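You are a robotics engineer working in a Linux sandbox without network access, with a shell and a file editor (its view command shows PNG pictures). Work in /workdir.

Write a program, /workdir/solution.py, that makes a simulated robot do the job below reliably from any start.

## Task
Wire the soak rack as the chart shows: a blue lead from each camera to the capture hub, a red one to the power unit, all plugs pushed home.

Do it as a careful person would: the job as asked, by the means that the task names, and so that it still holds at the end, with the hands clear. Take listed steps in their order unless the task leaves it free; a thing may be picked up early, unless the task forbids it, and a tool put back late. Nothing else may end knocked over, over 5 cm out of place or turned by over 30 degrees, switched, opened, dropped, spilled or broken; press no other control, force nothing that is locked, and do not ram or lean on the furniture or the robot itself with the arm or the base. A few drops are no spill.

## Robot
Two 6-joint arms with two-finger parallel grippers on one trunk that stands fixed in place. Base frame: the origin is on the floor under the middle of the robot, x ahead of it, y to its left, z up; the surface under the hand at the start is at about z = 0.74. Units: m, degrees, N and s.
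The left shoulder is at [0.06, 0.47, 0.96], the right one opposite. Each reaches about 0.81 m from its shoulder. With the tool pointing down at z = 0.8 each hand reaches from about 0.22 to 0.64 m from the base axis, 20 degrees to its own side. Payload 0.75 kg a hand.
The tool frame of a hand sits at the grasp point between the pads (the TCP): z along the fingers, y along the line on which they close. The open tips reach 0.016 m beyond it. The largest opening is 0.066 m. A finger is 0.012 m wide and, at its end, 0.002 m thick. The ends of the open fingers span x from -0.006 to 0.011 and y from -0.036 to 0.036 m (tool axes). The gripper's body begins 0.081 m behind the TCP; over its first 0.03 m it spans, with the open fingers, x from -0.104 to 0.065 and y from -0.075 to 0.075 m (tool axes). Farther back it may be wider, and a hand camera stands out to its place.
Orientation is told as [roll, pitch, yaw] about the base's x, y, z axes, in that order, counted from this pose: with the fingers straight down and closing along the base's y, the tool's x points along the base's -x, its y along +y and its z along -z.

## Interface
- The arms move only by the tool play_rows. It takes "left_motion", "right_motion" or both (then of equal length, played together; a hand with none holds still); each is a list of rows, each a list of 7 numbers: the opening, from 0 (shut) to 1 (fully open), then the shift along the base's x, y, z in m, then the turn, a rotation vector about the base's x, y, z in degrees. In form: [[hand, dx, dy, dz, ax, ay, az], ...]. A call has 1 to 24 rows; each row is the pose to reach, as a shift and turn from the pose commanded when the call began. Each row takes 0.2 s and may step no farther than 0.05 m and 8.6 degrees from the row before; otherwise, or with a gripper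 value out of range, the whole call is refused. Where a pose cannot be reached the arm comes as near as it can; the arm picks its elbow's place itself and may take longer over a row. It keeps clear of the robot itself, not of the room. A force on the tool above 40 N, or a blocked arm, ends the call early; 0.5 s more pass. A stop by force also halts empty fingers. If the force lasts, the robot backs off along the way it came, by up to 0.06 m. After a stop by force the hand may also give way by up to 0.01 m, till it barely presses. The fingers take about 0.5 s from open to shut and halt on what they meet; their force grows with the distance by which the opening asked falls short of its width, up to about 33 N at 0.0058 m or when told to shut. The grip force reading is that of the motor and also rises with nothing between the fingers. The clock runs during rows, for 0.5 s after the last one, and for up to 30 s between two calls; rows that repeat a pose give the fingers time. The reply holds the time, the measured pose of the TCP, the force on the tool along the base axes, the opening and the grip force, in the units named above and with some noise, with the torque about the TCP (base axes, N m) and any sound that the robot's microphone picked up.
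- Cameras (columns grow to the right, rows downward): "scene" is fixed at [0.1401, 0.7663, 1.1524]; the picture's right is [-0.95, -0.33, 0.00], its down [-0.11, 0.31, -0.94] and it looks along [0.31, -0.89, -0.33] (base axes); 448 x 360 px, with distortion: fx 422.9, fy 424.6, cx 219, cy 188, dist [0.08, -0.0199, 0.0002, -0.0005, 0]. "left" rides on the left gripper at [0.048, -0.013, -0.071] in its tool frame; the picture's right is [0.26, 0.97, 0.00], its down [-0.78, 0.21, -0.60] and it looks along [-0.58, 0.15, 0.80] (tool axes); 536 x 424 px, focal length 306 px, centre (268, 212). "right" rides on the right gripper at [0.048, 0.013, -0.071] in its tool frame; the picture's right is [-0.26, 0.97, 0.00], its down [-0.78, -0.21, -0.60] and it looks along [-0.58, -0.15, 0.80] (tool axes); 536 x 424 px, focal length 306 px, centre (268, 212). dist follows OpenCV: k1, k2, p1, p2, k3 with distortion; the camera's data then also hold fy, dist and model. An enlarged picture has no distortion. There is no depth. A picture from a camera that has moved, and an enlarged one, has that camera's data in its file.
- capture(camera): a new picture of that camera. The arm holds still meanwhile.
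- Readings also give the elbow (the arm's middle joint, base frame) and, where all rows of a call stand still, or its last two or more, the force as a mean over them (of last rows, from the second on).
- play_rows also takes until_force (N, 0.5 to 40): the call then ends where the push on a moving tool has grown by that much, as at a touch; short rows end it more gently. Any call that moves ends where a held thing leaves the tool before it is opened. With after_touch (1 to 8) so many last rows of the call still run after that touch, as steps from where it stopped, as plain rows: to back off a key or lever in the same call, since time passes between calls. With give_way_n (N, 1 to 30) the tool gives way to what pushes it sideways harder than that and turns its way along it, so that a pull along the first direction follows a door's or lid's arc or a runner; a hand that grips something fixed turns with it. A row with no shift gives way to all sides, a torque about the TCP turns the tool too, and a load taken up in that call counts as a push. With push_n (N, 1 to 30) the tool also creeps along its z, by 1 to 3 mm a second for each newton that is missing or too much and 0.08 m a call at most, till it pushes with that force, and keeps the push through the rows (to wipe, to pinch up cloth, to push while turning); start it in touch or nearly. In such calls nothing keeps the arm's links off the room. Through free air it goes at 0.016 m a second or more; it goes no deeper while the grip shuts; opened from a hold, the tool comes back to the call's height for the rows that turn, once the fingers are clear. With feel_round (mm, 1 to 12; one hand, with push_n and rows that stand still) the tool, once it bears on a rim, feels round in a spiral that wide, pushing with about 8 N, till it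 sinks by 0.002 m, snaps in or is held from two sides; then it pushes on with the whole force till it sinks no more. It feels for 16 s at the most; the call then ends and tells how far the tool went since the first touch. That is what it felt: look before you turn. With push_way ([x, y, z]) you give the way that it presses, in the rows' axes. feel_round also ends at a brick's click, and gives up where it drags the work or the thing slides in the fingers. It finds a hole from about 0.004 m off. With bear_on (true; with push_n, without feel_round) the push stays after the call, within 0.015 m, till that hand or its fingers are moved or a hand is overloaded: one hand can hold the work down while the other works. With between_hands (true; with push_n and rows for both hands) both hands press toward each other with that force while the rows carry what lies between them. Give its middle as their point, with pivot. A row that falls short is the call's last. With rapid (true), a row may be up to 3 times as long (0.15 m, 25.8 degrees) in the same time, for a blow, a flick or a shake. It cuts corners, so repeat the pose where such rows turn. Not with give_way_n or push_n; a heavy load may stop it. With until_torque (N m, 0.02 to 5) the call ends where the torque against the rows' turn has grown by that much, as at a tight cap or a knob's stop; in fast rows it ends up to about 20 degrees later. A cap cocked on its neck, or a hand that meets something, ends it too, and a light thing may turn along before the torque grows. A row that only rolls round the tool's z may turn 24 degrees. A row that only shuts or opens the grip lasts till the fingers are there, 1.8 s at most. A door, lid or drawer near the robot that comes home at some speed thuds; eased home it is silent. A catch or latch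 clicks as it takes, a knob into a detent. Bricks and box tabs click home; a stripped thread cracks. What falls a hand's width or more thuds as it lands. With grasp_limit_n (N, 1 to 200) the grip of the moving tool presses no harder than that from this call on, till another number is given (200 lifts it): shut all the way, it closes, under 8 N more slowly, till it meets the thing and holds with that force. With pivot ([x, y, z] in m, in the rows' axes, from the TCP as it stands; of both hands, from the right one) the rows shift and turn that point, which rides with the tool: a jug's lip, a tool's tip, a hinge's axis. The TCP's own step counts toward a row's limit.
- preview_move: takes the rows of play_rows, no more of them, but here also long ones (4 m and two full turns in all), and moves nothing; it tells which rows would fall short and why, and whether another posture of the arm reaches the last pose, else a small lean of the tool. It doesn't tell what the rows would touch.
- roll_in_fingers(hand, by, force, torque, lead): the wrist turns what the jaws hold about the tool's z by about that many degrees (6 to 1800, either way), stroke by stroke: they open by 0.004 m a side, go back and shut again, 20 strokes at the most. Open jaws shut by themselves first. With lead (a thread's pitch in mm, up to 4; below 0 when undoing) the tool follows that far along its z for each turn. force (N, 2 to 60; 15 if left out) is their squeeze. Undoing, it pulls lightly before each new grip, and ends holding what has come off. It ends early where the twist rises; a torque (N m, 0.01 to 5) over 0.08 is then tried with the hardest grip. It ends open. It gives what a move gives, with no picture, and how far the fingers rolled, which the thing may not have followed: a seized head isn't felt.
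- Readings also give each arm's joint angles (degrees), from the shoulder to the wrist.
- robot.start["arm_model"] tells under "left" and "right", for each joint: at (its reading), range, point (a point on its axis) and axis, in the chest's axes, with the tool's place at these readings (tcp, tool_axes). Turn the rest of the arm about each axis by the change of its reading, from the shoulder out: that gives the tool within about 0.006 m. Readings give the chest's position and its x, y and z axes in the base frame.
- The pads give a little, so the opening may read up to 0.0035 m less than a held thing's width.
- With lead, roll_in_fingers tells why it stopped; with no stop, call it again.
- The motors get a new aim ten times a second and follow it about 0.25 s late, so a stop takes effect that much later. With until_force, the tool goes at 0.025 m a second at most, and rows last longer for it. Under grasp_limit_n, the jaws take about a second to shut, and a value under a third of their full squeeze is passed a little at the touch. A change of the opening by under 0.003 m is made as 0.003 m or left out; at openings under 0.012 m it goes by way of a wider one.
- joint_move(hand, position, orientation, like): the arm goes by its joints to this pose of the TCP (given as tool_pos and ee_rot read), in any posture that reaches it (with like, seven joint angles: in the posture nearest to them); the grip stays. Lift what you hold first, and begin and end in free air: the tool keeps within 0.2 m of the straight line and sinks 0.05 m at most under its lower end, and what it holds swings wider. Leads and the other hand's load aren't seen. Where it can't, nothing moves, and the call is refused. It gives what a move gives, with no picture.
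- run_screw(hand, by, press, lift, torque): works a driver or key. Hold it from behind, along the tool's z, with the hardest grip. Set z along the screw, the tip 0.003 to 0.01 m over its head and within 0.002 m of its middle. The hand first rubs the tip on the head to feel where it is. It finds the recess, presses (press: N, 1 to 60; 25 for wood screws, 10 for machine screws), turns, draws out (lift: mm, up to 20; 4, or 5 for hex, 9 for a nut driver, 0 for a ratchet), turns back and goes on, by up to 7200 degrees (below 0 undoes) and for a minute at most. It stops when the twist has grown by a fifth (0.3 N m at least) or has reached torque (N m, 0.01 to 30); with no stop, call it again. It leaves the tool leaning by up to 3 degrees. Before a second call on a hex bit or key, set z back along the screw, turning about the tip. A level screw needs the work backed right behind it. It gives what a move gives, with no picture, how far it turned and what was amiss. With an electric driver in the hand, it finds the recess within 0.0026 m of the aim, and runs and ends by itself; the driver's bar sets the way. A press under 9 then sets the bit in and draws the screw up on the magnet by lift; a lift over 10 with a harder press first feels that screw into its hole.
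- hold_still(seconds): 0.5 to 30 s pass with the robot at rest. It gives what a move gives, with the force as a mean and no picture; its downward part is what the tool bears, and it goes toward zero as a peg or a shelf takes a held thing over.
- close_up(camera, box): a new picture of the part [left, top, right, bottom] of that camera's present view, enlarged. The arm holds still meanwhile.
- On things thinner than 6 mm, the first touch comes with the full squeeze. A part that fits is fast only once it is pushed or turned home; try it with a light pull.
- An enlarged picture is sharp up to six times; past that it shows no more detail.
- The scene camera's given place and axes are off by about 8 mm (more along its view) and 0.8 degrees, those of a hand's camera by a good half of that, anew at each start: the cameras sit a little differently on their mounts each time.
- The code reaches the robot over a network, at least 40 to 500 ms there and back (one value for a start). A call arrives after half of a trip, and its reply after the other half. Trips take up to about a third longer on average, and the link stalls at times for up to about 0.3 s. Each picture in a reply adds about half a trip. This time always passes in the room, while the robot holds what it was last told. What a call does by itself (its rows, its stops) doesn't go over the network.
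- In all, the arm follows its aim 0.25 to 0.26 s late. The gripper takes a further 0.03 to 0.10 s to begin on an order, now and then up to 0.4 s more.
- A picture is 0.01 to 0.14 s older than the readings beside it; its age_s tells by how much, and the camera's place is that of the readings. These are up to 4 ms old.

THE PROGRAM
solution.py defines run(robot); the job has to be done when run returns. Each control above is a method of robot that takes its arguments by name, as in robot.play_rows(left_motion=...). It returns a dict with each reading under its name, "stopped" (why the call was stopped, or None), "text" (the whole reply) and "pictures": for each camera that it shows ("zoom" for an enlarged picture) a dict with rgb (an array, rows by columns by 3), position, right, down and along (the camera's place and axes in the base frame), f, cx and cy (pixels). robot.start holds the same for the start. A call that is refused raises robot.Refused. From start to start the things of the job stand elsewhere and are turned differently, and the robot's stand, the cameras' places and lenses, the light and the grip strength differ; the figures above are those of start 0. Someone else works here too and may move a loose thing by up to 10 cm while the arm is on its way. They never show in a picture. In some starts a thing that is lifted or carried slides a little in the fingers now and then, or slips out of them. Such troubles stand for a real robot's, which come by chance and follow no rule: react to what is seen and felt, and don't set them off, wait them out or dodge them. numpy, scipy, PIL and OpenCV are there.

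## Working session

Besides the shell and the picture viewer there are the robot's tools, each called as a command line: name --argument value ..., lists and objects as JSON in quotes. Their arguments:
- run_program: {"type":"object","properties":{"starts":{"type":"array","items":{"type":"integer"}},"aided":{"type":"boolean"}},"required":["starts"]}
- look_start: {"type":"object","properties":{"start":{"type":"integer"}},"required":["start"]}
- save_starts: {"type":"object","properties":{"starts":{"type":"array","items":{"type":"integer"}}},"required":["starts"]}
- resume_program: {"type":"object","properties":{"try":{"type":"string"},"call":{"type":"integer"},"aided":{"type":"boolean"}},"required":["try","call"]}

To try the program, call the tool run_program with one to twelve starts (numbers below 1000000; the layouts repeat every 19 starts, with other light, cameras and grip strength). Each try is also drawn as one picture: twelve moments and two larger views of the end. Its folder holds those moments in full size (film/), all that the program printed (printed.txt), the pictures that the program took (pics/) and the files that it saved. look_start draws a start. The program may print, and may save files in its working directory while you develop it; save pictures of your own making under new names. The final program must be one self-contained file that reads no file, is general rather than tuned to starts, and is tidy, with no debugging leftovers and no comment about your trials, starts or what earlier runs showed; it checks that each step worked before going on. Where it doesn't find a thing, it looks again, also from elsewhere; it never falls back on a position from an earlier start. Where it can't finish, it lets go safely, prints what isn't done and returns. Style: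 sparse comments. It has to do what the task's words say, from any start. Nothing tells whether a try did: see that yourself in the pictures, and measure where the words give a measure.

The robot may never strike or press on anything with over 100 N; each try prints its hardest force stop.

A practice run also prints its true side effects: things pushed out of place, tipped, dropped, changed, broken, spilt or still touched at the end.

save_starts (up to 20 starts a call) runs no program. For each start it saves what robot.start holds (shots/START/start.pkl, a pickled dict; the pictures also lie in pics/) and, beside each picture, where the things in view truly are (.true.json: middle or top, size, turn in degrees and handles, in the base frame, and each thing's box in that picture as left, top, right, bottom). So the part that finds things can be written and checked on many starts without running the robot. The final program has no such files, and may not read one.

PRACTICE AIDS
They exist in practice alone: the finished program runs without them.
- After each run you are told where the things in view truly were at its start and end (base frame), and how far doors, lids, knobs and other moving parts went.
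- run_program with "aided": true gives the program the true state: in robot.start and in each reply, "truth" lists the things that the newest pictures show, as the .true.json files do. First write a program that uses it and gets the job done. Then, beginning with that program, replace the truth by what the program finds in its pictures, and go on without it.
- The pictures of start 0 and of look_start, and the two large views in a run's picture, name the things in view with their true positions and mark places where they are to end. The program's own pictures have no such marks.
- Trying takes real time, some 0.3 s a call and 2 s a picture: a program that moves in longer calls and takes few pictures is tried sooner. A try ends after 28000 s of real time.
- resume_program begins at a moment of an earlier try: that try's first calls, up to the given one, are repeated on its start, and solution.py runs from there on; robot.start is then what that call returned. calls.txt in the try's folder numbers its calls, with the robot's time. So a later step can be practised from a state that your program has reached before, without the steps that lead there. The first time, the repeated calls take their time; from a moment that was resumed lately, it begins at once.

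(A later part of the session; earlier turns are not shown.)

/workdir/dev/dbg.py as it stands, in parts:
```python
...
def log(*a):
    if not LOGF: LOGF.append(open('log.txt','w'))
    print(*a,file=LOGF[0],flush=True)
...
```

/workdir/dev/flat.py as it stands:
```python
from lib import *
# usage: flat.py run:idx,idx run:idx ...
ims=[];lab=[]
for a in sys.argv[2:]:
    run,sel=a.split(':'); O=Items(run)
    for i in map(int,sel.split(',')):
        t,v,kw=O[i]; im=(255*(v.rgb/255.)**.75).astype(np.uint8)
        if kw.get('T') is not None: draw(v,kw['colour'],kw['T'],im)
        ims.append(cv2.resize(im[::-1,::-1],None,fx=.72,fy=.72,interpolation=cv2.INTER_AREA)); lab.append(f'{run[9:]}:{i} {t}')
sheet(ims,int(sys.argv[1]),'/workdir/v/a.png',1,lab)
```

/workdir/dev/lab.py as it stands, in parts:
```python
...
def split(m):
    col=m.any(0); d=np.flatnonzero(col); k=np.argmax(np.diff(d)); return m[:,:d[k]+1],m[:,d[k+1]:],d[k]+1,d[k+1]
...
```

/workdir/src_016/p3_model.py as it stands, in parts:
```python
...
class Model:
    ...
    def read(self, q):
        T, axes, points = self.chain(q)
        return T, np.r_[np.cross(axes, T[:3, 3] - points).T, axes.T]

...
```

View /workdir/v/a.png

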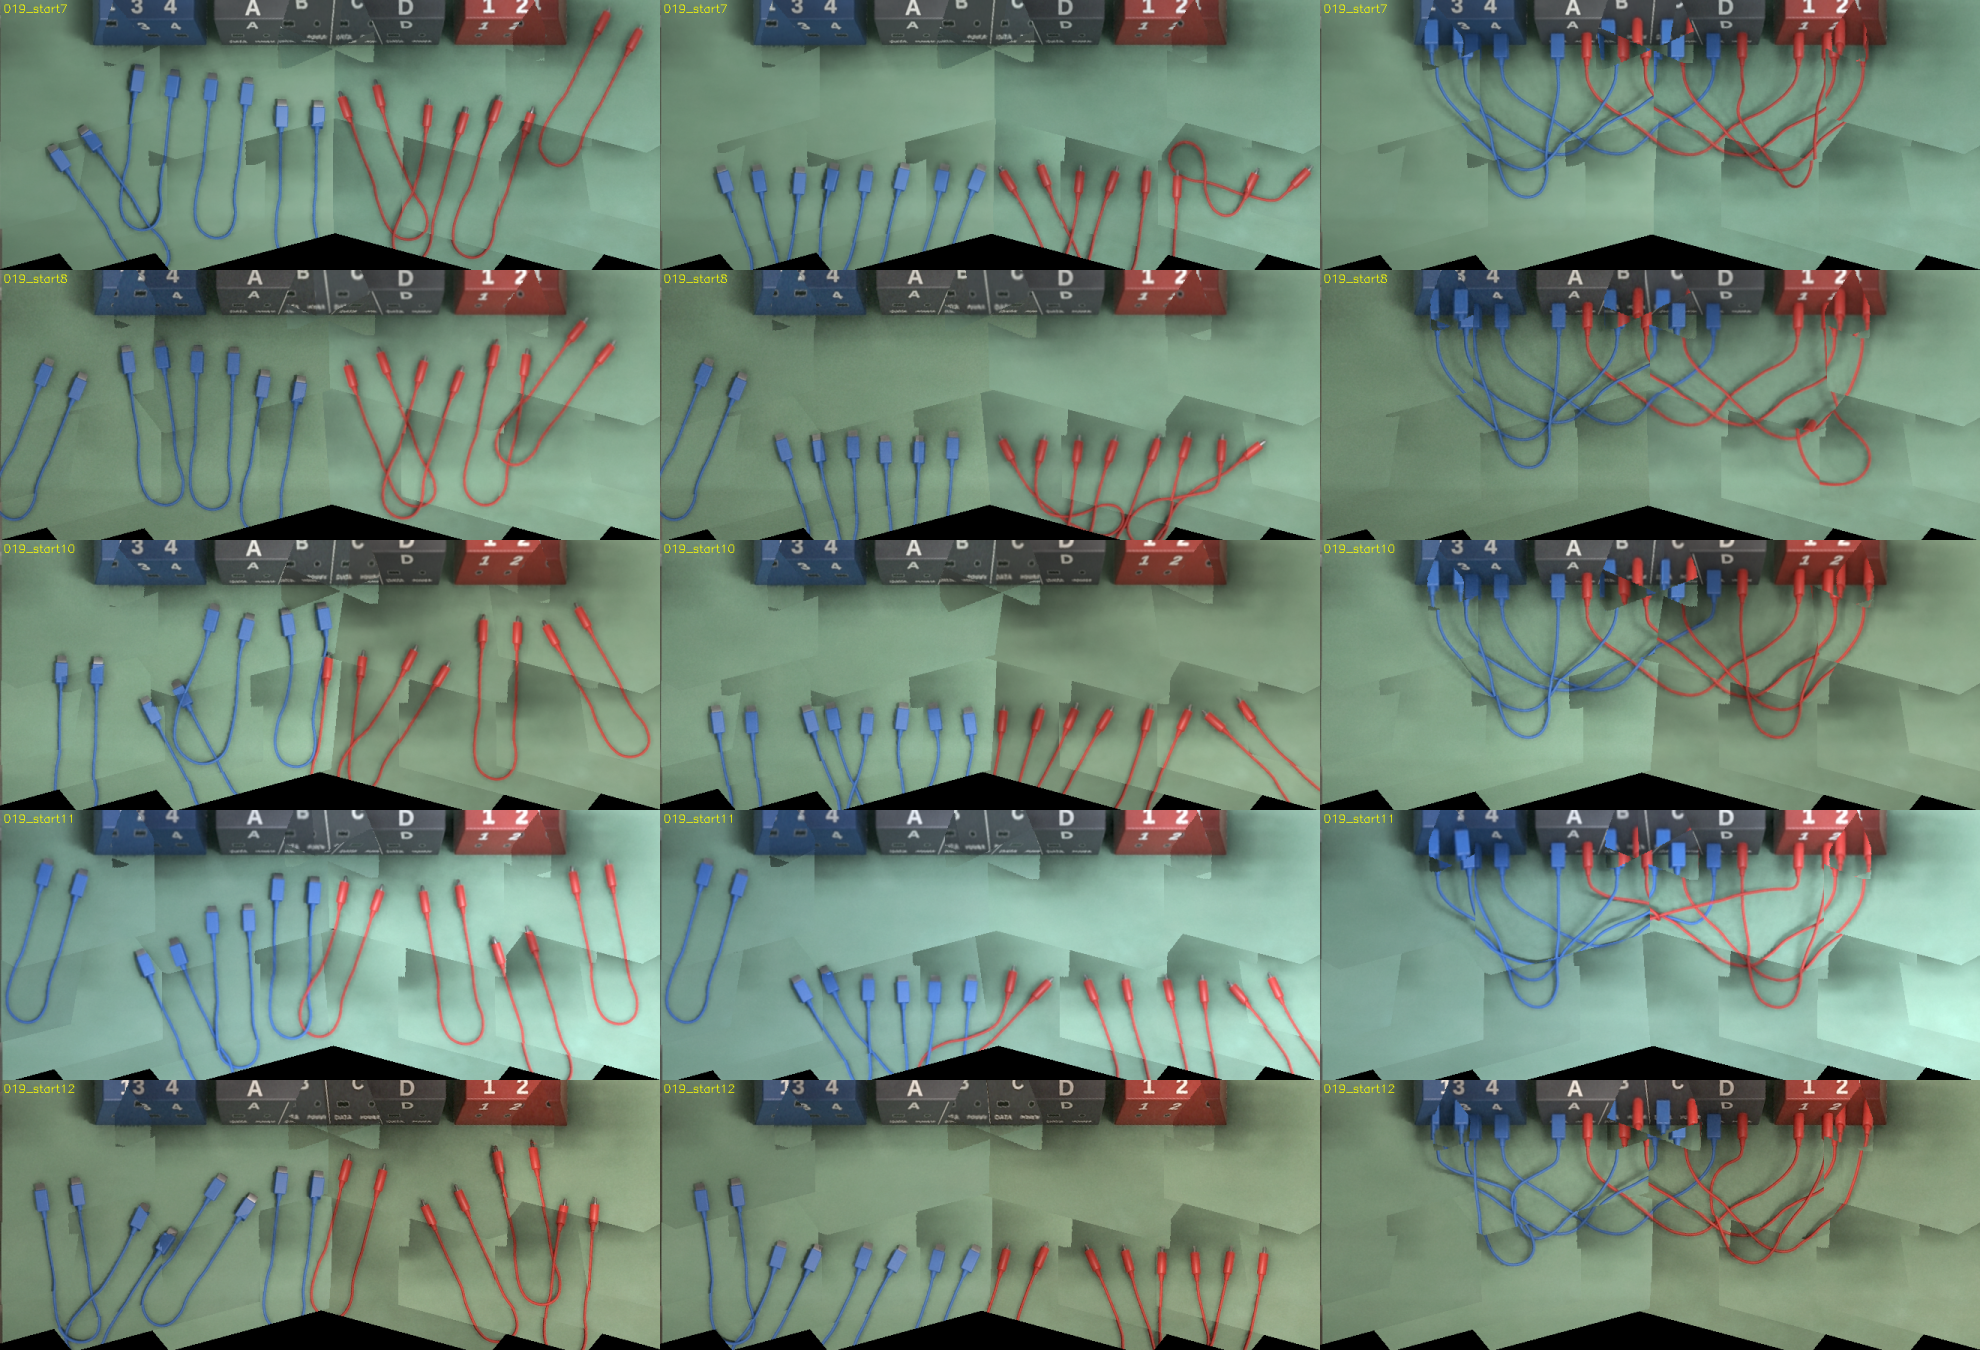

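```bash
cd /workdir/dev; sed -n 474,492p ../runs/019_start8/log.txt; python3 flat.py 4 019_start8:168,169,182,183,184,185,186,199,200,201,202,213,214,347,348,361
```

```text
== red plug for camera D [-182.7 -312.3    5.9    0.1   -0.1   -2.5] t 1458.1 pic 168
  close [-187.6 -314.9    6.2   -1.3   -0.    -6.9] 0.07 False
  moved red plug for camera D [-182.7 -312.3    5.9    0.1   -0.1   -2.5] [-146.5 -250.4    6.     0.1    0.   -87. ] 1.0
  close [-146.1 -254.3    2.8    2.2   13.8  -79.7] 0.75 True
  room 1.0 -2.9 0
  plan ('right', -22)
  grip -24 26 1.0
  hover [-1.1  0.1  2.  -0.8  9.5  0.3] 0.85
  at [ 0.24 -0.84 -0.75 -0.13 -0.22  0.05] 0.0
  closed 0.0105
      STOP stopped in row 9 (right hand): the held thing left the tool; the comma [-154.3 -202.8   55.1  179.9   21.9  101. ] [-0.2, -0.1, -0.2]
  FAILED the right arm stopped in row 9 (right hand): the held thing left the tool; the commanded pose is now the measured one
      anchor right [-0.16  2.06  0.39  0.1   0.34 -0.3 ] None
== red plug for camera D [-149.  -229.6    6.     0.    -0.   -79. ] t 1535.1 pic 185
  close [-150.  -223.7    6.2    1.8    0.6  -79.9] 0.1 False
  moved red plug for camera D [-149.  -229.6    6.     0.    -0.   -79. ] [-142.9 -214.8    6.1   -0.     0.6  -83.6] 0.83
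  close [-147.  -190.     6.4    0.6   -0.7   97.2] 0.16 False
  FAILED it was not found
== red plug for camera D [-142.9 -214.8    6.1   -0.     0.6  -83.6] t 1624.0 pic 213
```

View /workdir/v/a.png

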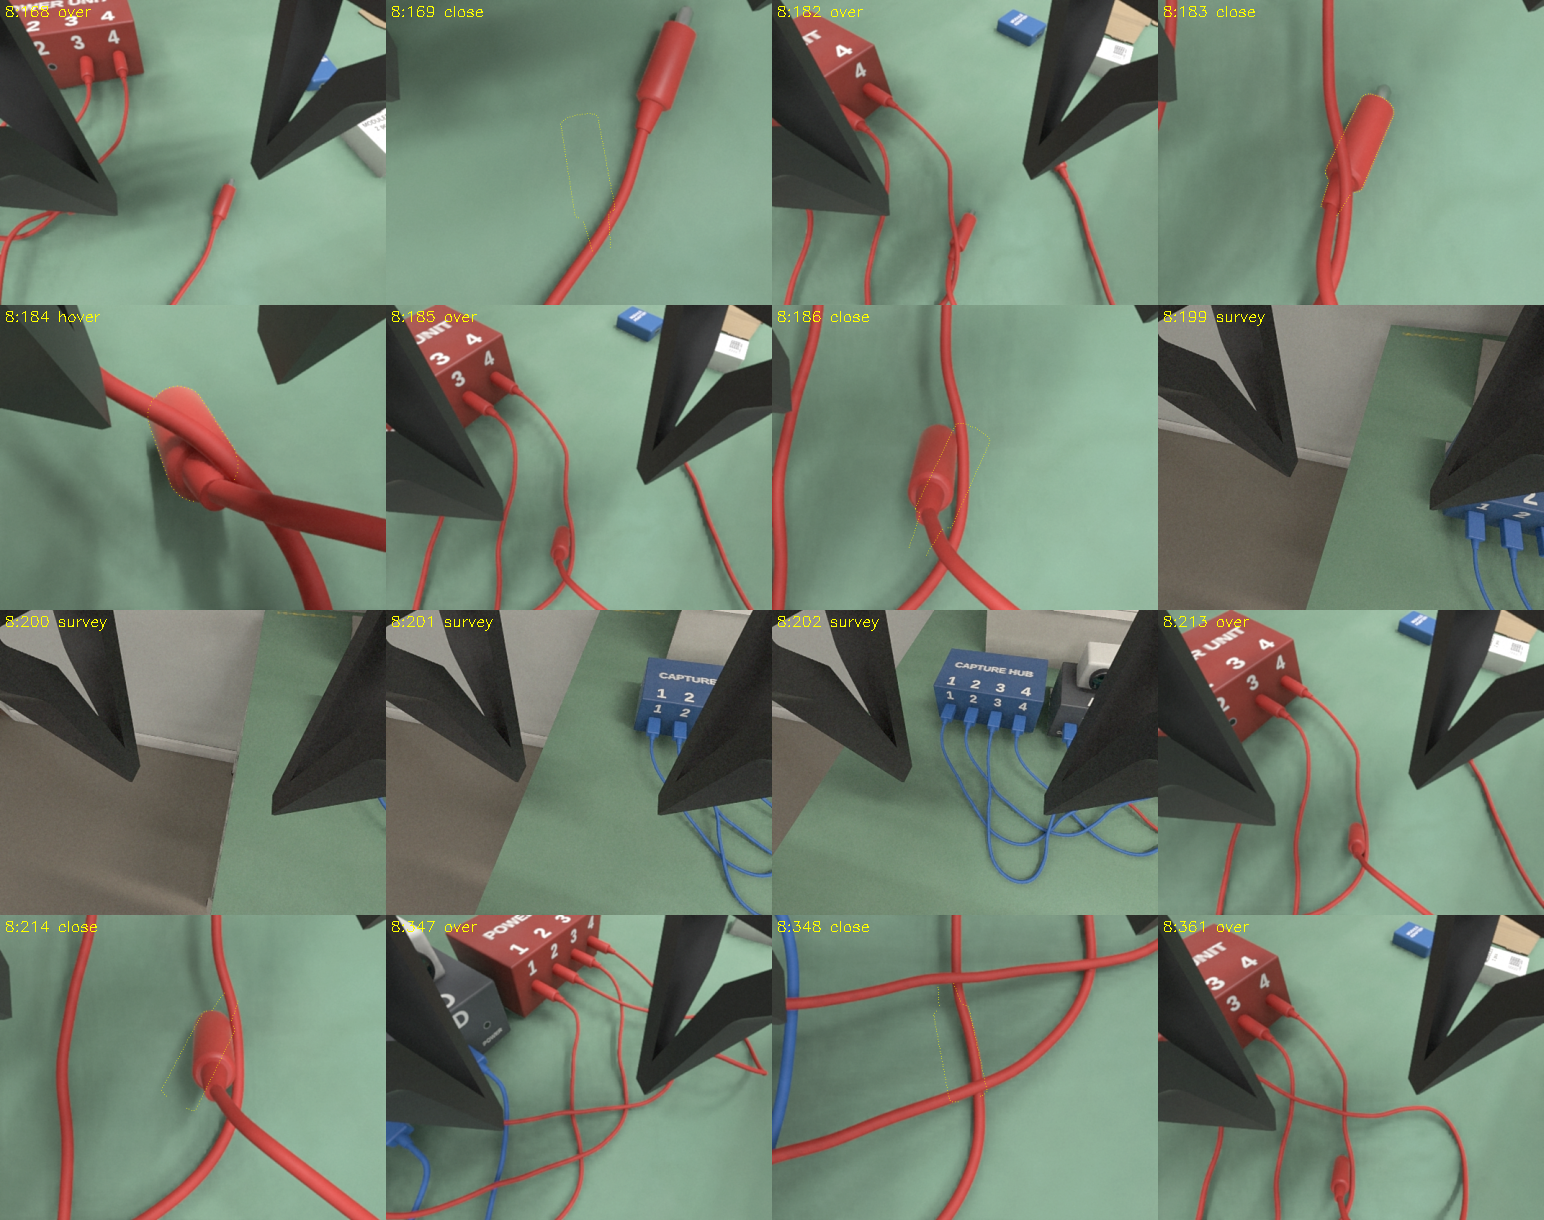

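```bash
cd /workdir/runs/019_start11; grep -vE "step|push " log.txt | sed -n '/^== blue plug for hub\|^== red plug for\|^== blue plug for/,$p' | cut -c1-190 | head -220
```

```text
== blue plug for camera D [-167.9   25.2    4.6    2.5    0.1   -5.5] t 773.4 pic 75
  close [-167.9   24.7    3.2   -0.4   -1.2   -6.1] 0.99 True
  room 21.0 26.1 0
  plan ('right', -22)
  grip -14 30 21.0
  hover [-0.6  0.1  1.4  0.8  1.9  0.1] 0.99
  at [-0.87 -0.8  -1.57  0.02  0.09  0.04] 0.0
  closed 0.0148
  held [ 0.8 -0.2 -0.3 -0.4 -0.9 -0.2] 1.0 labels 4 play [ 0.01 -0.    0.01 -0.03  0.02 -0.04] tip in plug [-14.02   0.12   0.2 ]
  lined [27.56 -0.12  0.2   0.22  1.04  0.03] 14
       ['heard: snap']
      STOP stopped in row 5 (right hand): the force on the tool passed its limit  [-15.8 -88.6  47.9 179.1  21.5 179.6] [-7.7, -7.9, 3.7]
    slack [11.27  0.12 -0.98]
      anchor right [ 0.05  2.18  0.04 -0.1  -0.12 -0.  ] None
  home [ 0.4 -0.1 -0.1  1.1  0.3 -0. ] 1.0
== blue plug for hub port 4 [-169.3   73.3    4.2    4.2   -0.2   -2.9] t 845.0 pic 80
  moved red plug for camera A [-155.8  -30.5    5.1   -0.4    0.7  -12.1] [-157.7  -50.3    5.9    0.4    0.9  -14.4] 1.0
  close [-163.4   80.7    3.3   -0.2    1.5    8.9] 1.0 True
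  room 13.0 13.5 0
  plan ('left', -22)
  grip -14 30 13.0
  hover [-0.9 -0.3  1.9 -0.  -0.3  0.1] 1.0
  at [-0.4  -0.22 -0.11 -0.03  0.24 -0.15] -0.0
  closed 0.0148
  held [ 0.   0.3 -0.1 -0.6 -0.1  0. ] 0.94 labels 6 play [ 0.01 -0.    0.01  0.02  0.02  0.  ] tip in plug [-13.5   -0.32  -2.47]
  lined [25.8   1.42  0.74  0.53  0.11  0.14] 14
       ['heard: snap']
    slack [ 9.58 -0.8  -0.29]
  home [ 0.4 -0.2 -0.1  0.1  0.2  0. ] 0.97
== red plug for power unit port 1 [-169.2  -77.8    5.3   -0.3    1.1  -43.5] t 907.5 pic 85
  moved red plug for power unit port 1 [-169.2  -77.8    5.3   -0.3    1.1  -43.5] [-145.4  -56.8    5.3    0.1   -0.2  -85.6] 0.98
  close [-145.2  -57.     4.1   -1.5   -0.8  -85.9] 0.98 True
  room -0.3 -1.0 0
  plan ('right', -15)
  grip -14 19 -0.3
  hover [-0.3  0.1  2.2 -2.3  0.8  0.3] 0.99
  at [ 0.56  0.72  1.93  0.22 -0.04 -0.34] -0.0
  closed 0.0106
  FAILED a pose is out of the right arm's reach
== red plug for power unit port 1 [-145.9  -55.6    6.     0.    -0.   -85.3] t 944.0 pic 88
  close [-146.8  -56.1    4.6   -2.4   -0.6  -86. ] 1.0 True
  room 4.3 -0.8 0
  plan ('right', -15)
  grip -12 19 4.3
  hover [-0.3  0.6  1.7 -2.5  1.6  0.1] 0.99
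  at [ 0.45  0.04 -0.87 -0.19 -0.35  0.13] -0.0
  closed 0.0106
  FAILED a pose is out of the right arm's reach
== red plug for power unit port 1 [-146.8  -55.5    6.     0.    -0.   -86.5] t 976.5 pic 91
  close [-147.5  -56.2    4.3   -3.4   -0.5  -86.7] 0.99 True
  room 4.0 -0.6 0
  plan ('right', -15)
  grip -12 19 4.0
  hover [-0.4  0.4  2.3 -1.9  1.3  0.2] 0.98
  at [-0.61 -0.88 -1.28 -0.08  0.17 -0.14] -0.0
  closed 0.0106
  FAILED a pose is out of the right arm's reach
== red plug for power unit port 1 [-145.3  -52.8    6.     0.    -0.   -86.6] t 1008.7 pic 94
  close [-146.8  -53.8    4.4   -2.3   -0.7  -87.7] 0.99 True
  room 4.0 -0.2 0
  plan ('right', -15)
  grip -12 19 4.0
  hover [-0.1  0.5  2.4 -3.2  1.1  0.1] 1.0
  at [ 0.32 -0.44 -0.04  0.    0.19  0.06] -0.0
  closed 0.0106
  FAILED a pose is out of the right arm's reach
== red plug for power unit port 1 [-145.5  -52.5    6.     0.    -0.   -87.8] t 1040.7 pic 97
  close [-146.8  -52.1    5.     2.4   -0.4  -89. ] 1.0 True
  room 3.8 -0.4 0
  plan ('right', -15)
  grip -12 19 3.8
  hover [-0.1  0.8  1.7  3.8  1.2  0. ] 0.99
  at [-0.52  0.6   1.38 -0.03 -0.14 -0.11] 0.0
  closed 0.0106
  FAILED a pose is out of the right arm's reach
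== red plug for power unit port 1 [-145.9  -52.2    6.     0.    -0.   -89. ] t 1072.1 pic 100
  close [-146.5  -52.4    4.7    3.    -0.4  -88.9] 1.0 True
  room 4.9 0.5 0
  plan ('right', -15)
  grip -12 19 4.9
  hover [-0.4  0.8  1.8  3.7  0.8  0. ] 1.0
  at [ 0.65 -0.01  0.24 -0.02 -0.05 -0.12] 0.0
  closed 0.0106
  FAILED a pose is out of the right arm's reach
== red plug for camera A [-177.   -46.5    5.3   -0.4   -0.1 -118.3] t 1102.0 pic 103
  close [-177.8  -45.5    7.9    5.    -5.7 -119.8] 0.98 True
  room 3.3 -0.3 0
  plan ('left', -26)
  grip -12 19 3.3
  hover [ 0.9  0.7  0.7  1.  -2.2  0.1] 1.0
  at [-0.49  1.23 -1.44  0.09  0.47  0.11] 0.0
  closed 0.0106
  held [-0.4  0.  -0.5 -0.1  4.7 -0.6] 0.97 labels 4 play [ 0.   -0.   -0.01 -0.   -0.02 -0.01] tip in plug [-10.92  -0.15  -1.96]
  lined [26.27  0.19 -0.14  0.01 -4.91  0.8 ] 14
  held [ 0.4  0.  -0.1  0.  -0.9 -0.1] 0.99 labels 5 play [ 0.    0.   -0.    0.   -0.01 -0.  ] tip in plug [-11.35  -0.2   -1.64]
  lined [26.19  0.86 -0.26 -0.05  0.8   0.18] 14
       ['heard: snap']
    slack [10.32 -0.95  0.15]
  home [ 1.  -0.3  0.1 -0.   0.   0.8] 0.98
== blue plug for hub port 2 [-166.3  162.9    4.4   -0.1    0.7   -0.4] t 1184.8 pic 109
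  close [-166.7  163.5    3.5    1.     2.    -0.4] 0.98 True
  room 20.5 17.5 0
  plan ('left', -22)
  grip -14 30 20.5
  hover [-0.7 -0.2  1.7 -1.1  0.3 -0. ] 0.99
  at [ 0.14 -0.2  -0.09 -0.06  0.17  0.2 ] -0.0
  closed 0.0148
  held [ 0.3  0.4  0.5 -0.4 -2.8  0.7] 0.95 labels 3 play [ 0.01 -0.    0.    0.   -0.01 -0.01] tip in plug [-14.4   -0.17  -2.65]
  lined [26.17  0.17  0.6   0.68  2.73 -0.67] 14
       ['heard: snap']
    slack [ 8.66 -0.67 -0.22]
  home [-0.9  0.1  0.2  0.2 -0.4 -0.7] 0.97
== blue plug for camera C [-168.6  116.3    3.7   -7.1    0.2    2.3] t 1238.5 pic 114
  close [-165.   109.3    3.3    1.3    1.6   -9. ] 1.0 True
  room 21.0 17.1 0
  plan None
  relay left -20 0 0 False [-172.3   65.9    5.     0.    -0.    25. ]
  grip -14 30 21.0
  hover [-0.7 -0.3  2.  -1.6 -0.4 -0.1] 1.0
  at [-0.18  0.97  0.03  0.11 -0.03  0.43] -0.0
  closed 0.0148
== blue plug for camera C [-172.3   65.9    5.     0.    -0.    25. ] t 1287.6 pic 117
  close [-174.2   62.2    7.    29.1   -0.3   27.8] 1.0 True
  room 21.5 9.1 0
  plan ('right', -42)
  grip -14 30 21.5
  hover [-0.3  0.4  0.7  1.4  0.1 -0. ] 0.99
  FAILED a pose is out of the right arm's reach
== blue plug for camera C [-174.5   62.1    7.8   30.5   -0.1   27.9] t 1308.5 pic 120
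  close [-174.3   62.3    7.3   29.    -0.    27.8] 0.98 True
  room 21.5 8.6 1
  plan False
  relay left -20 0 0 True [-186.   15.    5.    0.   -0.    0.]
  grip -37 16 8.6
  hover [-0.9  0.6  1.3  1.2  1.1 -0.4] 1.0
  at [ 0.01 -0.18 -0.05 -0.15 -0.08 -0.07] 0.0
  closed 0.0045
== blue plug for camera C [-186.   15.    5.    0.   -0.    0.] t 1359.6 pic 124
  close [-184.4   15.8    7.3   35.3   -0.6    1.8] 0.98 True
  room 21.0 8.1 0
  plan ('right', -42)
  grip -14 30 21.0
  hover [ 0.   0.3  0.7  0.4  0.2 -0. ] 1.0
  FAILED a pose is out of the right arm's reach
== blue plug for camera C [-184.4   15.7    8.    35.7   -0.5    2. ] t 1385.3 pic 127
  close [-184.4   15.8    7.2   35.2   -0.5    1.8] 0.98 True
  room 21.0 8.1 1
  plan False
  relay left -20 0 0 True [-171.  -15.    5.    0.   -0.    0.]
  grip -37 16 8.1
  hover [ 0.2  0.8  1.1  0.4  0.4 -0.2] 1.0
  at [-0.42  0.5   0.02  0.08  0.03 -0.45] 0.0
  closed 0.0053
== blue plug for camera C [-171.  -15.    5.    0.   -0.    0.] t 1440.2 pic 131
  close [-170.6  -16.3    7.4   37.1   -0.7   -2.7] 0.98 True
  room 21.0 7.6 0
  plan ('right', -42)
  grip -14 30 21.0
  hover [ 0.1  0.3  0.6 -0.3  0.3 -0.1] 1.0
  FAILED a pose is out of the right arm's reach
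== red plug for power unit port 3 [-167.1 -179.9    5.7   -0.1    0.8   11.6] t 1460.4 pic 134
  close [-166.8 -179.8    5.     1.1   -1.2   11.3] 0.98 True
  room 20.7 28.9 0
  plan ('right', -22)
  grip -14 26 20.7
  hover [-0.6  0.1  1.6 -1.2  1.6 -0.2] 0.98
  at [-0.32 -0.27  0.2   0.3  -0.11 -0.55] -0.0
  closed 0.0106
  held [-0.3  0.4  0.9 -0.   0.7  0.2] 0.91 labels 3 play [ 0.01 -0.   -0.01 -0.02 -0.02 -0.02] tip in plug [-13.3   -0.33  -4.55]
  lined [27.03 -0.04 -1.26  0.18 -0.75 -0.21] 14
       ['heard: snap']
    slack [9.77 0.77 0.1 ]
  home [ 0.3  0.1  0.3  0.1 -0.3 -0.2] 0.99
== red plug for camera B [-168.  -129.3    5.3    0.4    0.5   21.3] t 1519.5 pic 139
  close [-169.  -119.8    4.6    5.5   -1.    53.8] 0.98 True
  room 20.7 1.7014117173470118e+38 0
  plan ('right', -26)
  grip -14 26 20.7
  hover [-1.3  1.2  2.  -1.3  1.  -0.2] 0.99
  at [-0.25 -0.63  0.14 -0.07 -0.21  0.08] 0.0
  closed 0.0104
  held [ 1.2  0.1 -1.1 -0.   0.5  0.2] 0.97 labels 3 play [ 0.01  0.01 -0.01  0.   -0.02 -0.01] tip in plug [-14.57  -0.07  -2.04]
  lined [25.34 -1.05  1.53  0.22 -0.23 -0.42] 13
       ['heard: snap']
    slack [11.15 -0.48  1.17]
  home [ 1.3 -0.  -0.1  0.2  0.4  0.5] 0.97
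== blue plug for hub port 1 [-169.3  257.2    4.3    0.2    1.    28.9] t 1586.4 pic 144
  close [-169.4  256.6    3.5    0.8    0.7   29.1] 0.98 True
  room 21.0 1.7014117173470118e+38 0
  plan ('left', -22)
  grip -14 30 21.0
  hover [-0.6 -0.1  1.6 -0.7  0.7 -0. ] 1.0
  at [-0.6   0.17 -0.39  0.29 -0.02  0.21] 0.0
  closed 0.0148
  held [-0.6  0.1 -0.4 -0.  -0.8 -0.2] 0.91 labels 4 play [-0.01 -0.01 -0.    0.    0.01  0.01] tip in plug [-12.92  -0.18  -1.77]
  lined [27.35 -0.02  0.31 -0.13  0.79  0.44] 14
       ['heard: snap']
    slack [ 9.8  -0.72  0.13]
  home [ 0.4 -0.2 -0.1 -0.1  0.2 -0.2] 1.0
== blue plug for camera B [-156.8  219.7    4.7   -0.     0.5   23.2] t 1646.7 pic 149
  close [-157.   219.9    4.7   -0.1    0.6   22.6] 0.01 False
  moved blue plug for camera B [-156.8  219.7    4.7   -0.     0.5   23.2] [-129.6  163.3    4.7    1.5    0.2  -25.9] 0.9
  moved red plug for power unit port 1 [-147.7  -52.7    5.1    0.     0.6  -89.8] [-156.8   15.6    5.9    0.    -0.3 -143. ] 1.0
  close [-130.1  163.5    4.1    1.1    2.7  -25.7] 0.98 True
  room 6.6 -2.0 0
  plan ('left', -22)
  grip -14 30 6.6
  hover [ 0.  -0.   1.2 -1.  -0.2 -0. ] 0.99
  at [ 1.04  0.19 -0.17 -0.44  0.02  1.21] 0.0
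  closed 0.0148
  held [ 0.   0.2  0.  -0.6 -0.5 -0. ] 0.96 labels 4 play [ 0.    0.   -0.   -0.02 -0.02 -0.02] tip in plug [-14.8   -0.14  -2.97]
  lined [26.46  0.24  0.93  0.88  0.34  0.06] 12
       ['heard: snap']
    slack [ 9.9  -0.67 -0.11]
  home [ 0.3 -0.1 -0.1 -0.6  0.3 -0.1] 0.98
== red plug for power unit port 4 [-168.8 -281.8    5.5    0.1    0.4    7. ] t 1765.0 pic 168
  close [-168.4 -282.8    4.9    1.8   -0.7    6.6] 0.98 True
  room 18.5 28.8 0
  plan ('right', -15)
  grip -14 26 18.5
```

```bash
cd /workdir/runs; for d in 01[2-9]_*; do echo "$d: $(grep -h FAILED $d/log.txt | cut -c1-90 | sed 's/row [0-9]*/row/' | sort | uniq -c | tr -s ' ' | tr '\n' ';')"; done; grep -vE "step|push " 019_start11/log.txt | tail -120 | cut -c1-170
```

```text
012_start0:  1 FAILED a pose is out of the left arm's reach; 125 FAILED it could not be made out in the fingers; 9 FAILED it is no longer where it was; 1 FAILED it is not right home; 4 FAILED it sits badly in the fingers; 40 FAILED it was not found; 6 FAILED the fingers closed to 17 mm; 1 FAILED the fingers closed to 2 mm; 9 FAILED the right arm stopped in row (right hand): the force on the tool passed its lim;
012_start14:  76 FAILED it could not be made out in the fingers; 8 FAILED it is no longer where it was; 47 FAILED it was not found; 2 FAILED the fingers closed to 0 mm; 11 FAILED the fingers closed to 17 mm; 1 FAILED the left arm stopped in row (left hand): the force on the tool passed its limit; 3 FAILED the right arm stopped in row (right hand): the force on the tool passed its lim; 2 FAILED the right arm stopped in row (right hand): the held thing left the tool; the c;
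013_start0:  1 FAILED it is no longer where it was; 1 FAILED the fingers closed to 0 mm; 1 FAILED the right arm stopped in row (right hand): the force on the tool passed its lim;
013_start1:  4 FAILED it lies out of reach; 4 FAILED it was not found;
013_start14:  4 FAILED it lies out of reach; 2 FAILED it was not found; 2 FAILED the right arm stopped in row (right hand): the force on the tool passed its lim;
014_start14: 
014_start17: 
014_start2: 
015_start1:  1 FAILED it did not go into its socket; 1 FAILED it lies out of reach; 1 FAILED it sits badly in the fingers; 4 FAILED it was not found; 1 FAILED the fingers closed to 0 mm;
015_start14:  8 FAILED it is no longer where it was; 1 FAILED it was not found;
015_start17: 
015_start2: 
016_start13:  1 FAILED it did not go into its socket; 1 FAILED the fingers closed to 2 mm; 1 FAILED the left arm stopped in row (left hand): the force on the tool passed its limit;
016_start2:  1 FAILED the fingers closed to 0 mm; 1 FAILED the left arm stopped in row (left hand): the arm was blocked; the commanded pos;
016_start3:  2 FAILED it was not found; 1 FAILED the right arm stopped in row (right hand): the force on the tool passed its lim;
016_start5:  3 FAILED the left arm stopped in row (left hand): the force on the tool passed its limit; 1 FAILED the right arm stopped in row (right hand): the force on the tool passed its lim;
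016_start6:  1 FAILED the left arm stopped in row (left hand): the arm was blocked; the commanded pos; 1 FAILED the right arm stopped in row (right hand): the force on the tool passed its lim;
016_start7: 
016_start8:  7 FAILED it lies out of reach; 2 FAILED the left arm stopped in row (left hand): the force on the tool passed its limit;
016_start9:  1 FAILED the left arm stopped in row (left hand): the force on the tool passed its limit;
017_start13: 
018_start8: 
019_start10: 
019_start11:  9 FAILED a pose is out of the right arm's reach;
019_start12: 
019_start15: 
019_start16: 
019_start18:  1 FAILED it could not be made out in the fingers; 1 FAILED it sits badly in the fingers;
019_start7:  1 FAILED it is not right home; 1 FAILED the fingers came down on something;
019_start8:  11 FAILED it was not found; 1 FAILED the right arm stopped in row (right hand): the held thing left the tool; the co;
  at [ 0.38  0.86 -0.49  0.08  0.04  0.24] -0.0
  closed 0.0148
  held [-1.5  0.2 -0.  -0.3 -0.2  0.1] 0.99 labels 2 play [-0.    0.    0.    0.    0.    0.01] tip in plug [-12.61  -0.14  -2.44]
  lined [28.03  0.14 -0.6   0.55  0.13 -0.03] 14
       ['heard: snap']
    slack [ 9.32 -0.46  0.17]
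  home [ 0.2  0.2 -0.  -0.4  0.1 -0.2] 0.99
== blue plug for hub port 3 [-13.  377.2   4.3   1.9  -0.  -16.6] t 1956.3 pic 183
  close [-13.  382.1   4.6   1.1  -0.5  38.9] 0.99 True
  room 21.0 18.1 0
  plan ('left', -22)
  grip -14 30 21.0
  hover [-0.1 -0.   0.6 -0.9  1.5 -0.2] 1.0
  at [-0.29  0.3  -0.01 -0.15 -0.11  0.7 ] 0.0
  closed 0.0148
  held [-0.9  0.1 -0.  -0.5  0.2  0.2] 0.94 labels 3 play [ 0.01  0.    0.    0.   -0.01 -0.  ] tip in plug [-13.04   0.    -2.61]
  lined [26.   -0.51 -0.69  0.45 -0.18  0.02] 14
       ['heard: snap']
    slack [ 9.25 -0.57 -0.17]
  home [-0.   0.   0.1  0.2 -0.2  0.1] 0.99
== red plug for camera D [-175.2 -322.7    5.3   -0.5   -1.3   42.2] t 2015.5 pic 188
  close [-175.3 -321.9    4.6    6.2   -0.    39.5] 0.98 True
  room 20.7 27.1 0
  plan ('right', -15)
  grip -14 26 20.7
  hover [-0.4  0.3  2.1  0.2  0.9 -0.2] 1.0
  at [-0.41 -0.92 -0.77 -0.16  0.15 -0.17] 0.0
  closed 0.0104
  held [ 1.  -0.  -0.4  0.1  0.1 -0.3] 0.91 labels 2 play [ 0.    0.01 -0.   -0.03 -0.03 -0.04] tip in plug [-14.03  -0.04  -2.62]
  lined [26.13 -0.94  0.03  0.02  0.11  0.06] 14
       ['heard: snap']
    slack [11.25  0.37  0.03]
  home [ 0.9  0.1  0.   0.  -0.1 -0.1] 0.99
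== red plug for power unit port 2 [-164.3 -374.6    5.2    0.2   -0.1   26.3] t 2080.0 pic 193
  close [-159.1 -396.4    4.6   -5.2   -0.8  -72.9] 0.98 True
  room 20.6 1.7014117173470118e+38 0
  plan ('right', -22)
  grip -14 26 20.6
  hover [ 0.1 -0.3  2.  -1.1  0.2  0.3] 0.98
  at [0.83 0.63 0.5  0.22 0.07 0.17] -0.0
  closed 0.0106
  held [ 0.4 -0.1 -0.2 -0.  -0.9 -0.2] 0.83 labels 4 play [ 0.01  0.03  0.   -0.01 -0.04 -0.04] tip in plug [-14.06   0.06  -3.27]
  lined [26.55 -0.19  0.1   0.31  0.82  0.05] 14
       ['heard: snap']
    slack [11.38  0.57 -0.53]
  home [ 0.8 -0.1  0.1  0.1  0.  -0. ] 0.99
  home [ 0.1 -0.2 -0.3 -0.1 -0.1 -0.3] 0.97
  home [ 0.4 -0.1 -0.2  0.1 -0.1 -0.4] 1.0
  home [ 0.6 -0.2 -0.1  0.1 -0.1 -0.1] 0.98
  home [ 0.7 -0.1 -0.1  0.1 -0.  -0.2] 0.99
  home [ 0.3 -0.  -0.1  1.1  0.1 -0.1] 0.99
  home [ 0.7 -0.   0.2  0.1 -0.2 -0.6] 0.99
  home [ 1.1  0.   0.1 -0.1  0.2  0.9] 0.97
  home [ 0.3 -0.1  0.  -0.6  0.  -0.2] 0.98
  home [ 0.7 -0.1 -0.   0.1 -0.   0.7] 0.99
  home [ 0.4  0.3 -0.2  0.8  0.1 -0.1] 0.99
  home [ 0.3 -0.2 -0.3  0.9  0.1 -0.1] 0.99
  home [ 0.2  0.1 -0.3  0.7 -0.   0. ] 0.98
  home [-0.9 -0.7 -0.3 -0.  -0.   6.2] 0.98
  home [ 0.2 -0.2 -0.3  1.   0.  -0.1] 0.98
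== red plug for power unit port 1 [-158.1   14.7    6.    -0.1    0.6 -145.5] t 2202.4 pic 212
  close [-158.2   15.8    7.4    1.6    0.4 -142.5] 0.98 True
  room 2.9 4.9 0
  plan None
  relay left -30 0 0 False [-156.  -60.    6.    0.   -0.    0.]
  grip -12 26 2.9
  hover [ 0.2  1.  -1.2  0.5  6.   1.1] 1.0
  at [-1.    1.13 -0.63  0.18  0.31 -0.12] 0.0
  closed 0.0104
== red plug for power unit port 1 [-156.  -60.    6.    0.   -0.    0.] t 2265.7 pic 215
  close [-159.2  -65.6    4.8    6.5   -1.3  -20.6] 0.98 True
  room 18.2 6.6 0
  plan ('right', -22)
  grip -14 26 18.2
  hover [-0.2  0.6  1.4  0.2  0.8  0. ] 0.97
  at [0.44 1.67 0.69 0.26 0.1  0.04] 0.0
  closed 0.0104
  held [ 0.3  0.2 -0.1  0.   0.6 -0.1] 0.88 labels 3 play [ 0.01  0.01 -0.01 -0.02 -0.02 -0.03] tip in plug [-14.1   -0.25  -3.92]
  lined [24.96 -0.11 -0.1  -0.06 -0.7   0.2 ] 14
       ['heard: snap']
    slack [10.83  0.81 -0.04]
  home [ 0.7  0.1  0.2  0.  -0.2 -0.5] 1.0
== blue plug for camera C [-167.6  -19.1    5.4   -2.4    0.3  -30.1] t 2333.8 pic 220
  close [-167.4  -19.7    6.7   26.8    0.1  -29.7] 0.96 True
  room 21.0 10.1 1
  plan False
  relay left -20 0 0 True [-141.   15.    5.    0.   -0.    0.]
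  grip -37 16 10.1
  hover [ 0.5  1.   1.4  3.6 -0.4  0.1] 1.0
  at [-0.46 -0.04 -0.21  0.11  0.05  0.08] 0.0
  closed 0.0053
== blue plug for camera C [-141.   15.    5.    0.   -0.    0.] t 2383.3 pic 224
  close [-141.6   14.1    7.4   29.1    0.2   -2. ] 0.99 True
  room 21.0 9.6 0
  plan ('right', -38)
  grip -14 30 21.0
  hover [-0.2  0.2  0.7  2.4 -0.5  0.3] 1.0
  at [ 0.22 -1.11 -0.89  0.11  0.44 -0.56] 30.0
  closed 0.0146
  held [ 0.8  0.  -1.3  0.9  1.  -0.1] 0.92 labels 3 play [-0.    0.    0.01 -0.01  0.01 -0.01] tip in plug [-15.04   0.01   3.97]
  lined [25.59 -1.24  0.99 -0.6  -0.97 -0.25] 12
       ['heard: snap']
    slack [11.4  -0.17  0.27]
  home [ 1.1 -0.2 -0.2  1.7  0.8  0.2] 0.91
  home [ 0.1 -0.1 -0.3 -0.1 -0.1 -0.4] 0.98
  home [ 0.4 -0.1 -0.2  0.1 -0.1 -0.6] 1.0
  home [ 0.6 -0.1 -0.1  0.  -0.1 -0.1] 1.0
  home [ 0.6 -0.1 -0.2  0.2 -0.1 -1. ] 0.99
  home [ 0.8 -0.  -0.1  0.1 -0.1 -0.2] 0.99
  home [ 0.1 -0.1 -0.1  0.9  0.1 -0. ] 0.99
  home [ 0.8  0.   0.2  0.1 -0.2 -0.3] 0.99
  home [ 0.6 -0.4 -0.2  2.   0.5  0.1] 0.98
  home [ 1.1  0.1  0.1 -0.3  0.2  1.1] 0.98
  home [ 0.2 -0.1 -0.  -0.6  0.1 -0.2] 0.98
  home [ 0.6 -0.4  0.1  0.1 -0.1  2. ] 0.99
  home [ 0.3  0.3 -0.3  1.1  0.1  0.1] 0.99
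  home [ 0.3 -0.2 -0.3  0.9  0.1 -0.1] 0.98
  home [ 0.2  0.1 -0.3  0.5  0.   0. ] 0.98
  home [-1.  -0.6 -0.3 -0.  -0.   5.7] 0.98
  home [ 0.3 -0.2 -0.3  0.8  0.   0. ] 0.98grep: 015_start2/log.txt: No such file or directory
grep: 017_start13/log.txt: No such file or directory
```

```bash
cd /workdir/runs; python3 - <<'E'
import re,glob,numpy as np
rows=[]
for f in sorted(glob.glob('01[4-9]_*/log.txt')):
    name=None;last=''
    L=open(f).read().splitlines()
    for i,l in enumerate(L):
        if l.startswith('=='): name=l[3:l.index('[')]; first=True
        if l.startswith('  home'):
            v=np.array(l[l.index('[')+1:l.index(']')].split(),float); s=float(l.split()[-1])
            if v[0]<-0.3 or abs(v[5])>2.5 or abs(v[4])>2.5: print(f[:12],name if first else 'review',v,s)
            rows.append((first,name.startswith('blue'),*v,s)); first=False
R=np.array(rows,float)
for b in (0,1):
    x=R[(R[:,0]==1)&(R[:,1]==b),2]; print(b,len(x),np.percentile(x,[0,2,10,50,90,100]))
E
sed -n '/== blue plug for hub port 2/,/home/p' 019_start11/log.txt; sed -n '/== blue plug for camera C/,/FAILED it is not/p' 019_start7/log.txt | tail -50
```

```text
015_start1/l review [-0.7 -0.1 -0.   0.  -0.   1.9] 0.05
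015_start1/l review [-0.  -0.3  0.1  0.  -0.2  3.1] 0.99
015_start17/ blue plug for hub port 1  [-0.8 -0.4  0.1 -0.6 -0.1 -0.4] 1.0
015_start17/ review [-0.9 -0.4 -0.2  0.3 -0.1  0.6] 0.99
016_start13/ blue plug for camera C  [-0.4 -0.4 -0.  -0.4 -0.1  1.4] 1.0
016_start2/l blue plug for hub port 4  [-0.6 -0.3 -0.  -0.1 -0.1  2. ] 0.99
016_start2/l blue plug for hub port 2  [-0.7  0.   0.1  0.2 -0.2 -0.4] 0.99
016_start2/l review [-0.6 -0.2 -0.3  0.  -0.   2.5] 0.98
016_start2/l review [-0.6 -0.5 -0.3  0.8 -0.1  4.8] 0.99
016_start2/l review [-1.1  0.3  0.3  0.7 -0.6 -1.5] 0.97
016_start3/l review [-0.1  0.1 -0.3  0.3  0.  -3.9] 0.96
016_start3/l review [-0.9 -0.7 -0.3  0.3  0.1  7.4] 0.82
016_start6/l review [ 0.3  0.1 -0.1 -0.1 -0.1 -2.9] 0.99
016_start8/l red plug for power unit port 1  [-0.6 -0.   0.3  0.2 -0.5  0.3] 1.0
016_start8/l review [-0.9 -0.7  0.   0.   0.  -2.3] 0.09
019_start10/ blue plug for hub port 1  [-0.9 -0.1  0.1  0.4 -0.3 -0.1] 0.99
019_start10/ review [-0.7 -0.2 -0.3  1.1 -0.2  0.9] 0.95
019_start11/ blue plug for hub port 2  [-0.9  0.1  0.2  0.2 -0.4 -0.7] 0.97
019_start11/ review [-0.9 -0.7 -0.3 -0.  -0.   6.2] 0.98
019_start11/ review [-1.  -0.6 -0.3 -0.  -0.   5.7] 0.98
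019_start12/ review [-0.1  0.2 -0.1 -0.1 -0.1 -3.7] 1.0
019_start15/ review [-0.9 -0.6 -0.3  0.1  0.1 -0.1] 0.92
0 146 [-0.6  -0.12  0.2   0.6   0.9   1.3 ]
1 146 [-0.9  -0.71  0.1   0.4   0.5   1.1 ]
== blue plug for hub port 2 [-166.3  162.9    4.4   -0.1    0.7   -0.4] t 1184.8 pic 109
  close [-166.7  163.5    3.5    1.     2.    -0.4] 0.98 True
  room 20.5 17.5 0
  plan ('left', -22)
  grip -14 30 20.5
  hover [-0.7 -0.2  1.7 -1.1  0.3 -0. ] 0.99
  at [ 0.14 -0.2  -0.09 -0.06  0.17  0.2 ] -0.0
  closed 0.0148
  held [ 0.3  0.4  0.5 -0.4 -2.8  0.7] 0.95 labels 3 play [ 0.01 -0.    0.    0.   -0.01 -0.01] tip in plug [-14.4   -0.17  -2.65]
  lined [26.17  0.17  0.6   0.68  2.73 -0.67] 14
    step [-11.74   0.18  -0.31] [-9.3, 5.1, 2.3]
    step [-8.08 -0.76 -0.42] [-8.7, 5.6, 2.2]
    step [-3.45 -0.14  0.85] [-8.7, 5.5, 1.8]
    step [-0.44  0.11  0.2 ] [-9.2, 5.5, 2.4]
    step [ 0.85 -0.3   0.  ] [-9.0, 5.5, 3.2]
    step [ 1.45 -0.8  -0.2 ] [-7.7, 3.9, 4.4]
    push 3 [ 2.88 -0.8  -0.17] [ 0.04 -0.04  0.35] [-15.4, 6.6, 4.1] False
    push 6.5 [ 5.29 -0.8  -0.23] [0.32 0.05 0.16] [-22.3, 8.2, 8.0] False
       ['heard: snap']
    push 10 [ 8.66 -0.42 -0.12] [0.71 0.54 0.51] [-16.8, 1.9, 0.3] True
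    slack [ 8.66 -0.67 -0.22]
  home [-0.9  0.1  0.2  0.2 -0.4 -0.7] 0.97
    step [-3.7  -0.32  0.18] [-9.9, -8.4, 2.8]
    step [-1.58 -1.44 -0.03] [-9.8, -9.5, 3.1]
    step [ 0.59  1.3  -0.09] [-9.5, -9.1, 1.7]
    step [ 1.    1.32 -0.17] [-11.4, -8.6, 2.7]
    push 3 [ 2.86  1.41 -0.43] [-0.11 -0.26  0.  ] [-16.2, -11.2, 4.8] False
    push 6.5 [ 4.82  1.67 -0.61] [-0.3  -0.05 -0.08] [-22.2, -11.3, 6.4] False
    push 10 [ 6.03  1.75 -0.43] [-0.48 -0.15  0.04] [-25.1, -9.6, 5.0] False
       ['heard: snap']
    push 14 [ 9.95  1.81 -0.08] [-0.85  0.26 -0.21] [-20.5, -3.1, -2.1] True
    slack [ 9.94  1.56 -0.12]
  home [ 0.9  0.1  0.2 -0.1 -0.2 -0.1] 1.0
== red plug for power unit port 2 [-167.2 -424.2    5.2    0.4    0.9  -44.5] t 1996.5 pic 210
  moved red plug for power unit port 2 [-167.2 -424.2    5.2    0.4    0.9  -44.5] [-178.9 -413.     5.2   -0.2   -0.   -46. ] 0.99
  close [-178.7 -413.1    4.2   -6.1   -0.3  -46. ] 0.98 True
  room 20.6 1.7014117173470118e+38 0
  plan ('right', -22)
  grip -14 26 20.6
  hover [-0.1  0.2  2.  -0.1  0.1  0.1] 1.0
  at [-0.2  -0.72 -0.34  0.    0.09 -0.18] -0.0
  closed 0.0107
  held [-2.   0.4 -0.1 -0.2  1.6  0.3] 0.88 labels 3 play [-0.01  0.    0.   -0.01  0.01 -0.  ] tip in plug [-12.31  -0.37  -3.09]
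  lined [28.03  0.51  0.31  0.29 -1.97 -0.17] 14
    step [-10.12  -0.04   0.63] [-4.2, -2.7, 3.5]
    step [-7.82 -0.57 -0.28] [-8.5, -6.5, 3.3]
    step [-4.89  0.09 -0.24] [-9.0, -6.1, 2.6]
    step [-2.26 -0.69 -0.11] [-8.6, -5.6, 2.5]
    step [-0.44  1.37 -0.4 ] [-11.4, -6.1, 5.1]
    step [ 0.54  1.38 -0.29] [-12.6, -6.3, 4.6]
    push 3 [ 2.46  1.51 -0.55] [-0.3  -0.37  0.2 ] [-19.9, -8.0, 6.7] False
    push 6.5 [ 5.01  1.52 -0.5 ] [-0.48 -0.36  0.23] [-22.2, -7.2, 7.3] False
       ['heard: snap']
    push 10 [ 9.12  1.49 -0.31] [-0.76 -0.05  0.11] [-23.1, -5.5, 5.0] True
    slack [ 8.9   1.27 -0.24]
  home [ 0.6  0.   0.3  0.  -0.3 -0.3] 1.0
  home [ 0.5 -0.1 -0.2 -0.1 -0.1 -0.6] 1.0
  home [ 0.6 -0.1 -0.1 -0.1 -0.1 -0.4] 0.99
  home [ 0.6 -0.1 -0.2  0.1 -0.1 -0.5] 0.99
  home [ 0.5 -0.1 -0.2 -0.  -0.1 -0.5] 1.0
  home [ 0.8 -0.1 -0.   0.1 -0.1 -0.1] 0.99
  home [ 0.2 -0.1 -0.1  0.6  0.1 -0.1] 1.0
  home [ 0.8  0.1  0.2  0.1 -0.2 -0.4] 1.0
  home [ 0.4 -0.2 -0.   1.   0.2  0. ] 1.0
  home [ 1.   0.3  0.   0.2  0.  -0.1] 1.0
  home [ 0.3  0.2 -0.1 -0.2  0.1 -0.1] 1.0
  home [ 0.7 -0.2  0.1  0.1 -0.1  0.4] 1.0
  home [ 0.4  0.2 -0.2  0.7  0.1 -0.1] 1.0
  home [ 0.2  0.1 -0.2  0.3 -0.  -0.1] 0.98
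  home [ 0.2 -0.  -0.3  0.4 -0.  -0.2] 0.97
  home [ 0.2 -0.  -0.3  0.5 -0.   0. ] 0.98
  home [ 0.2 -0.  -0.3  0.7 -0.   0.3] 0.98
```

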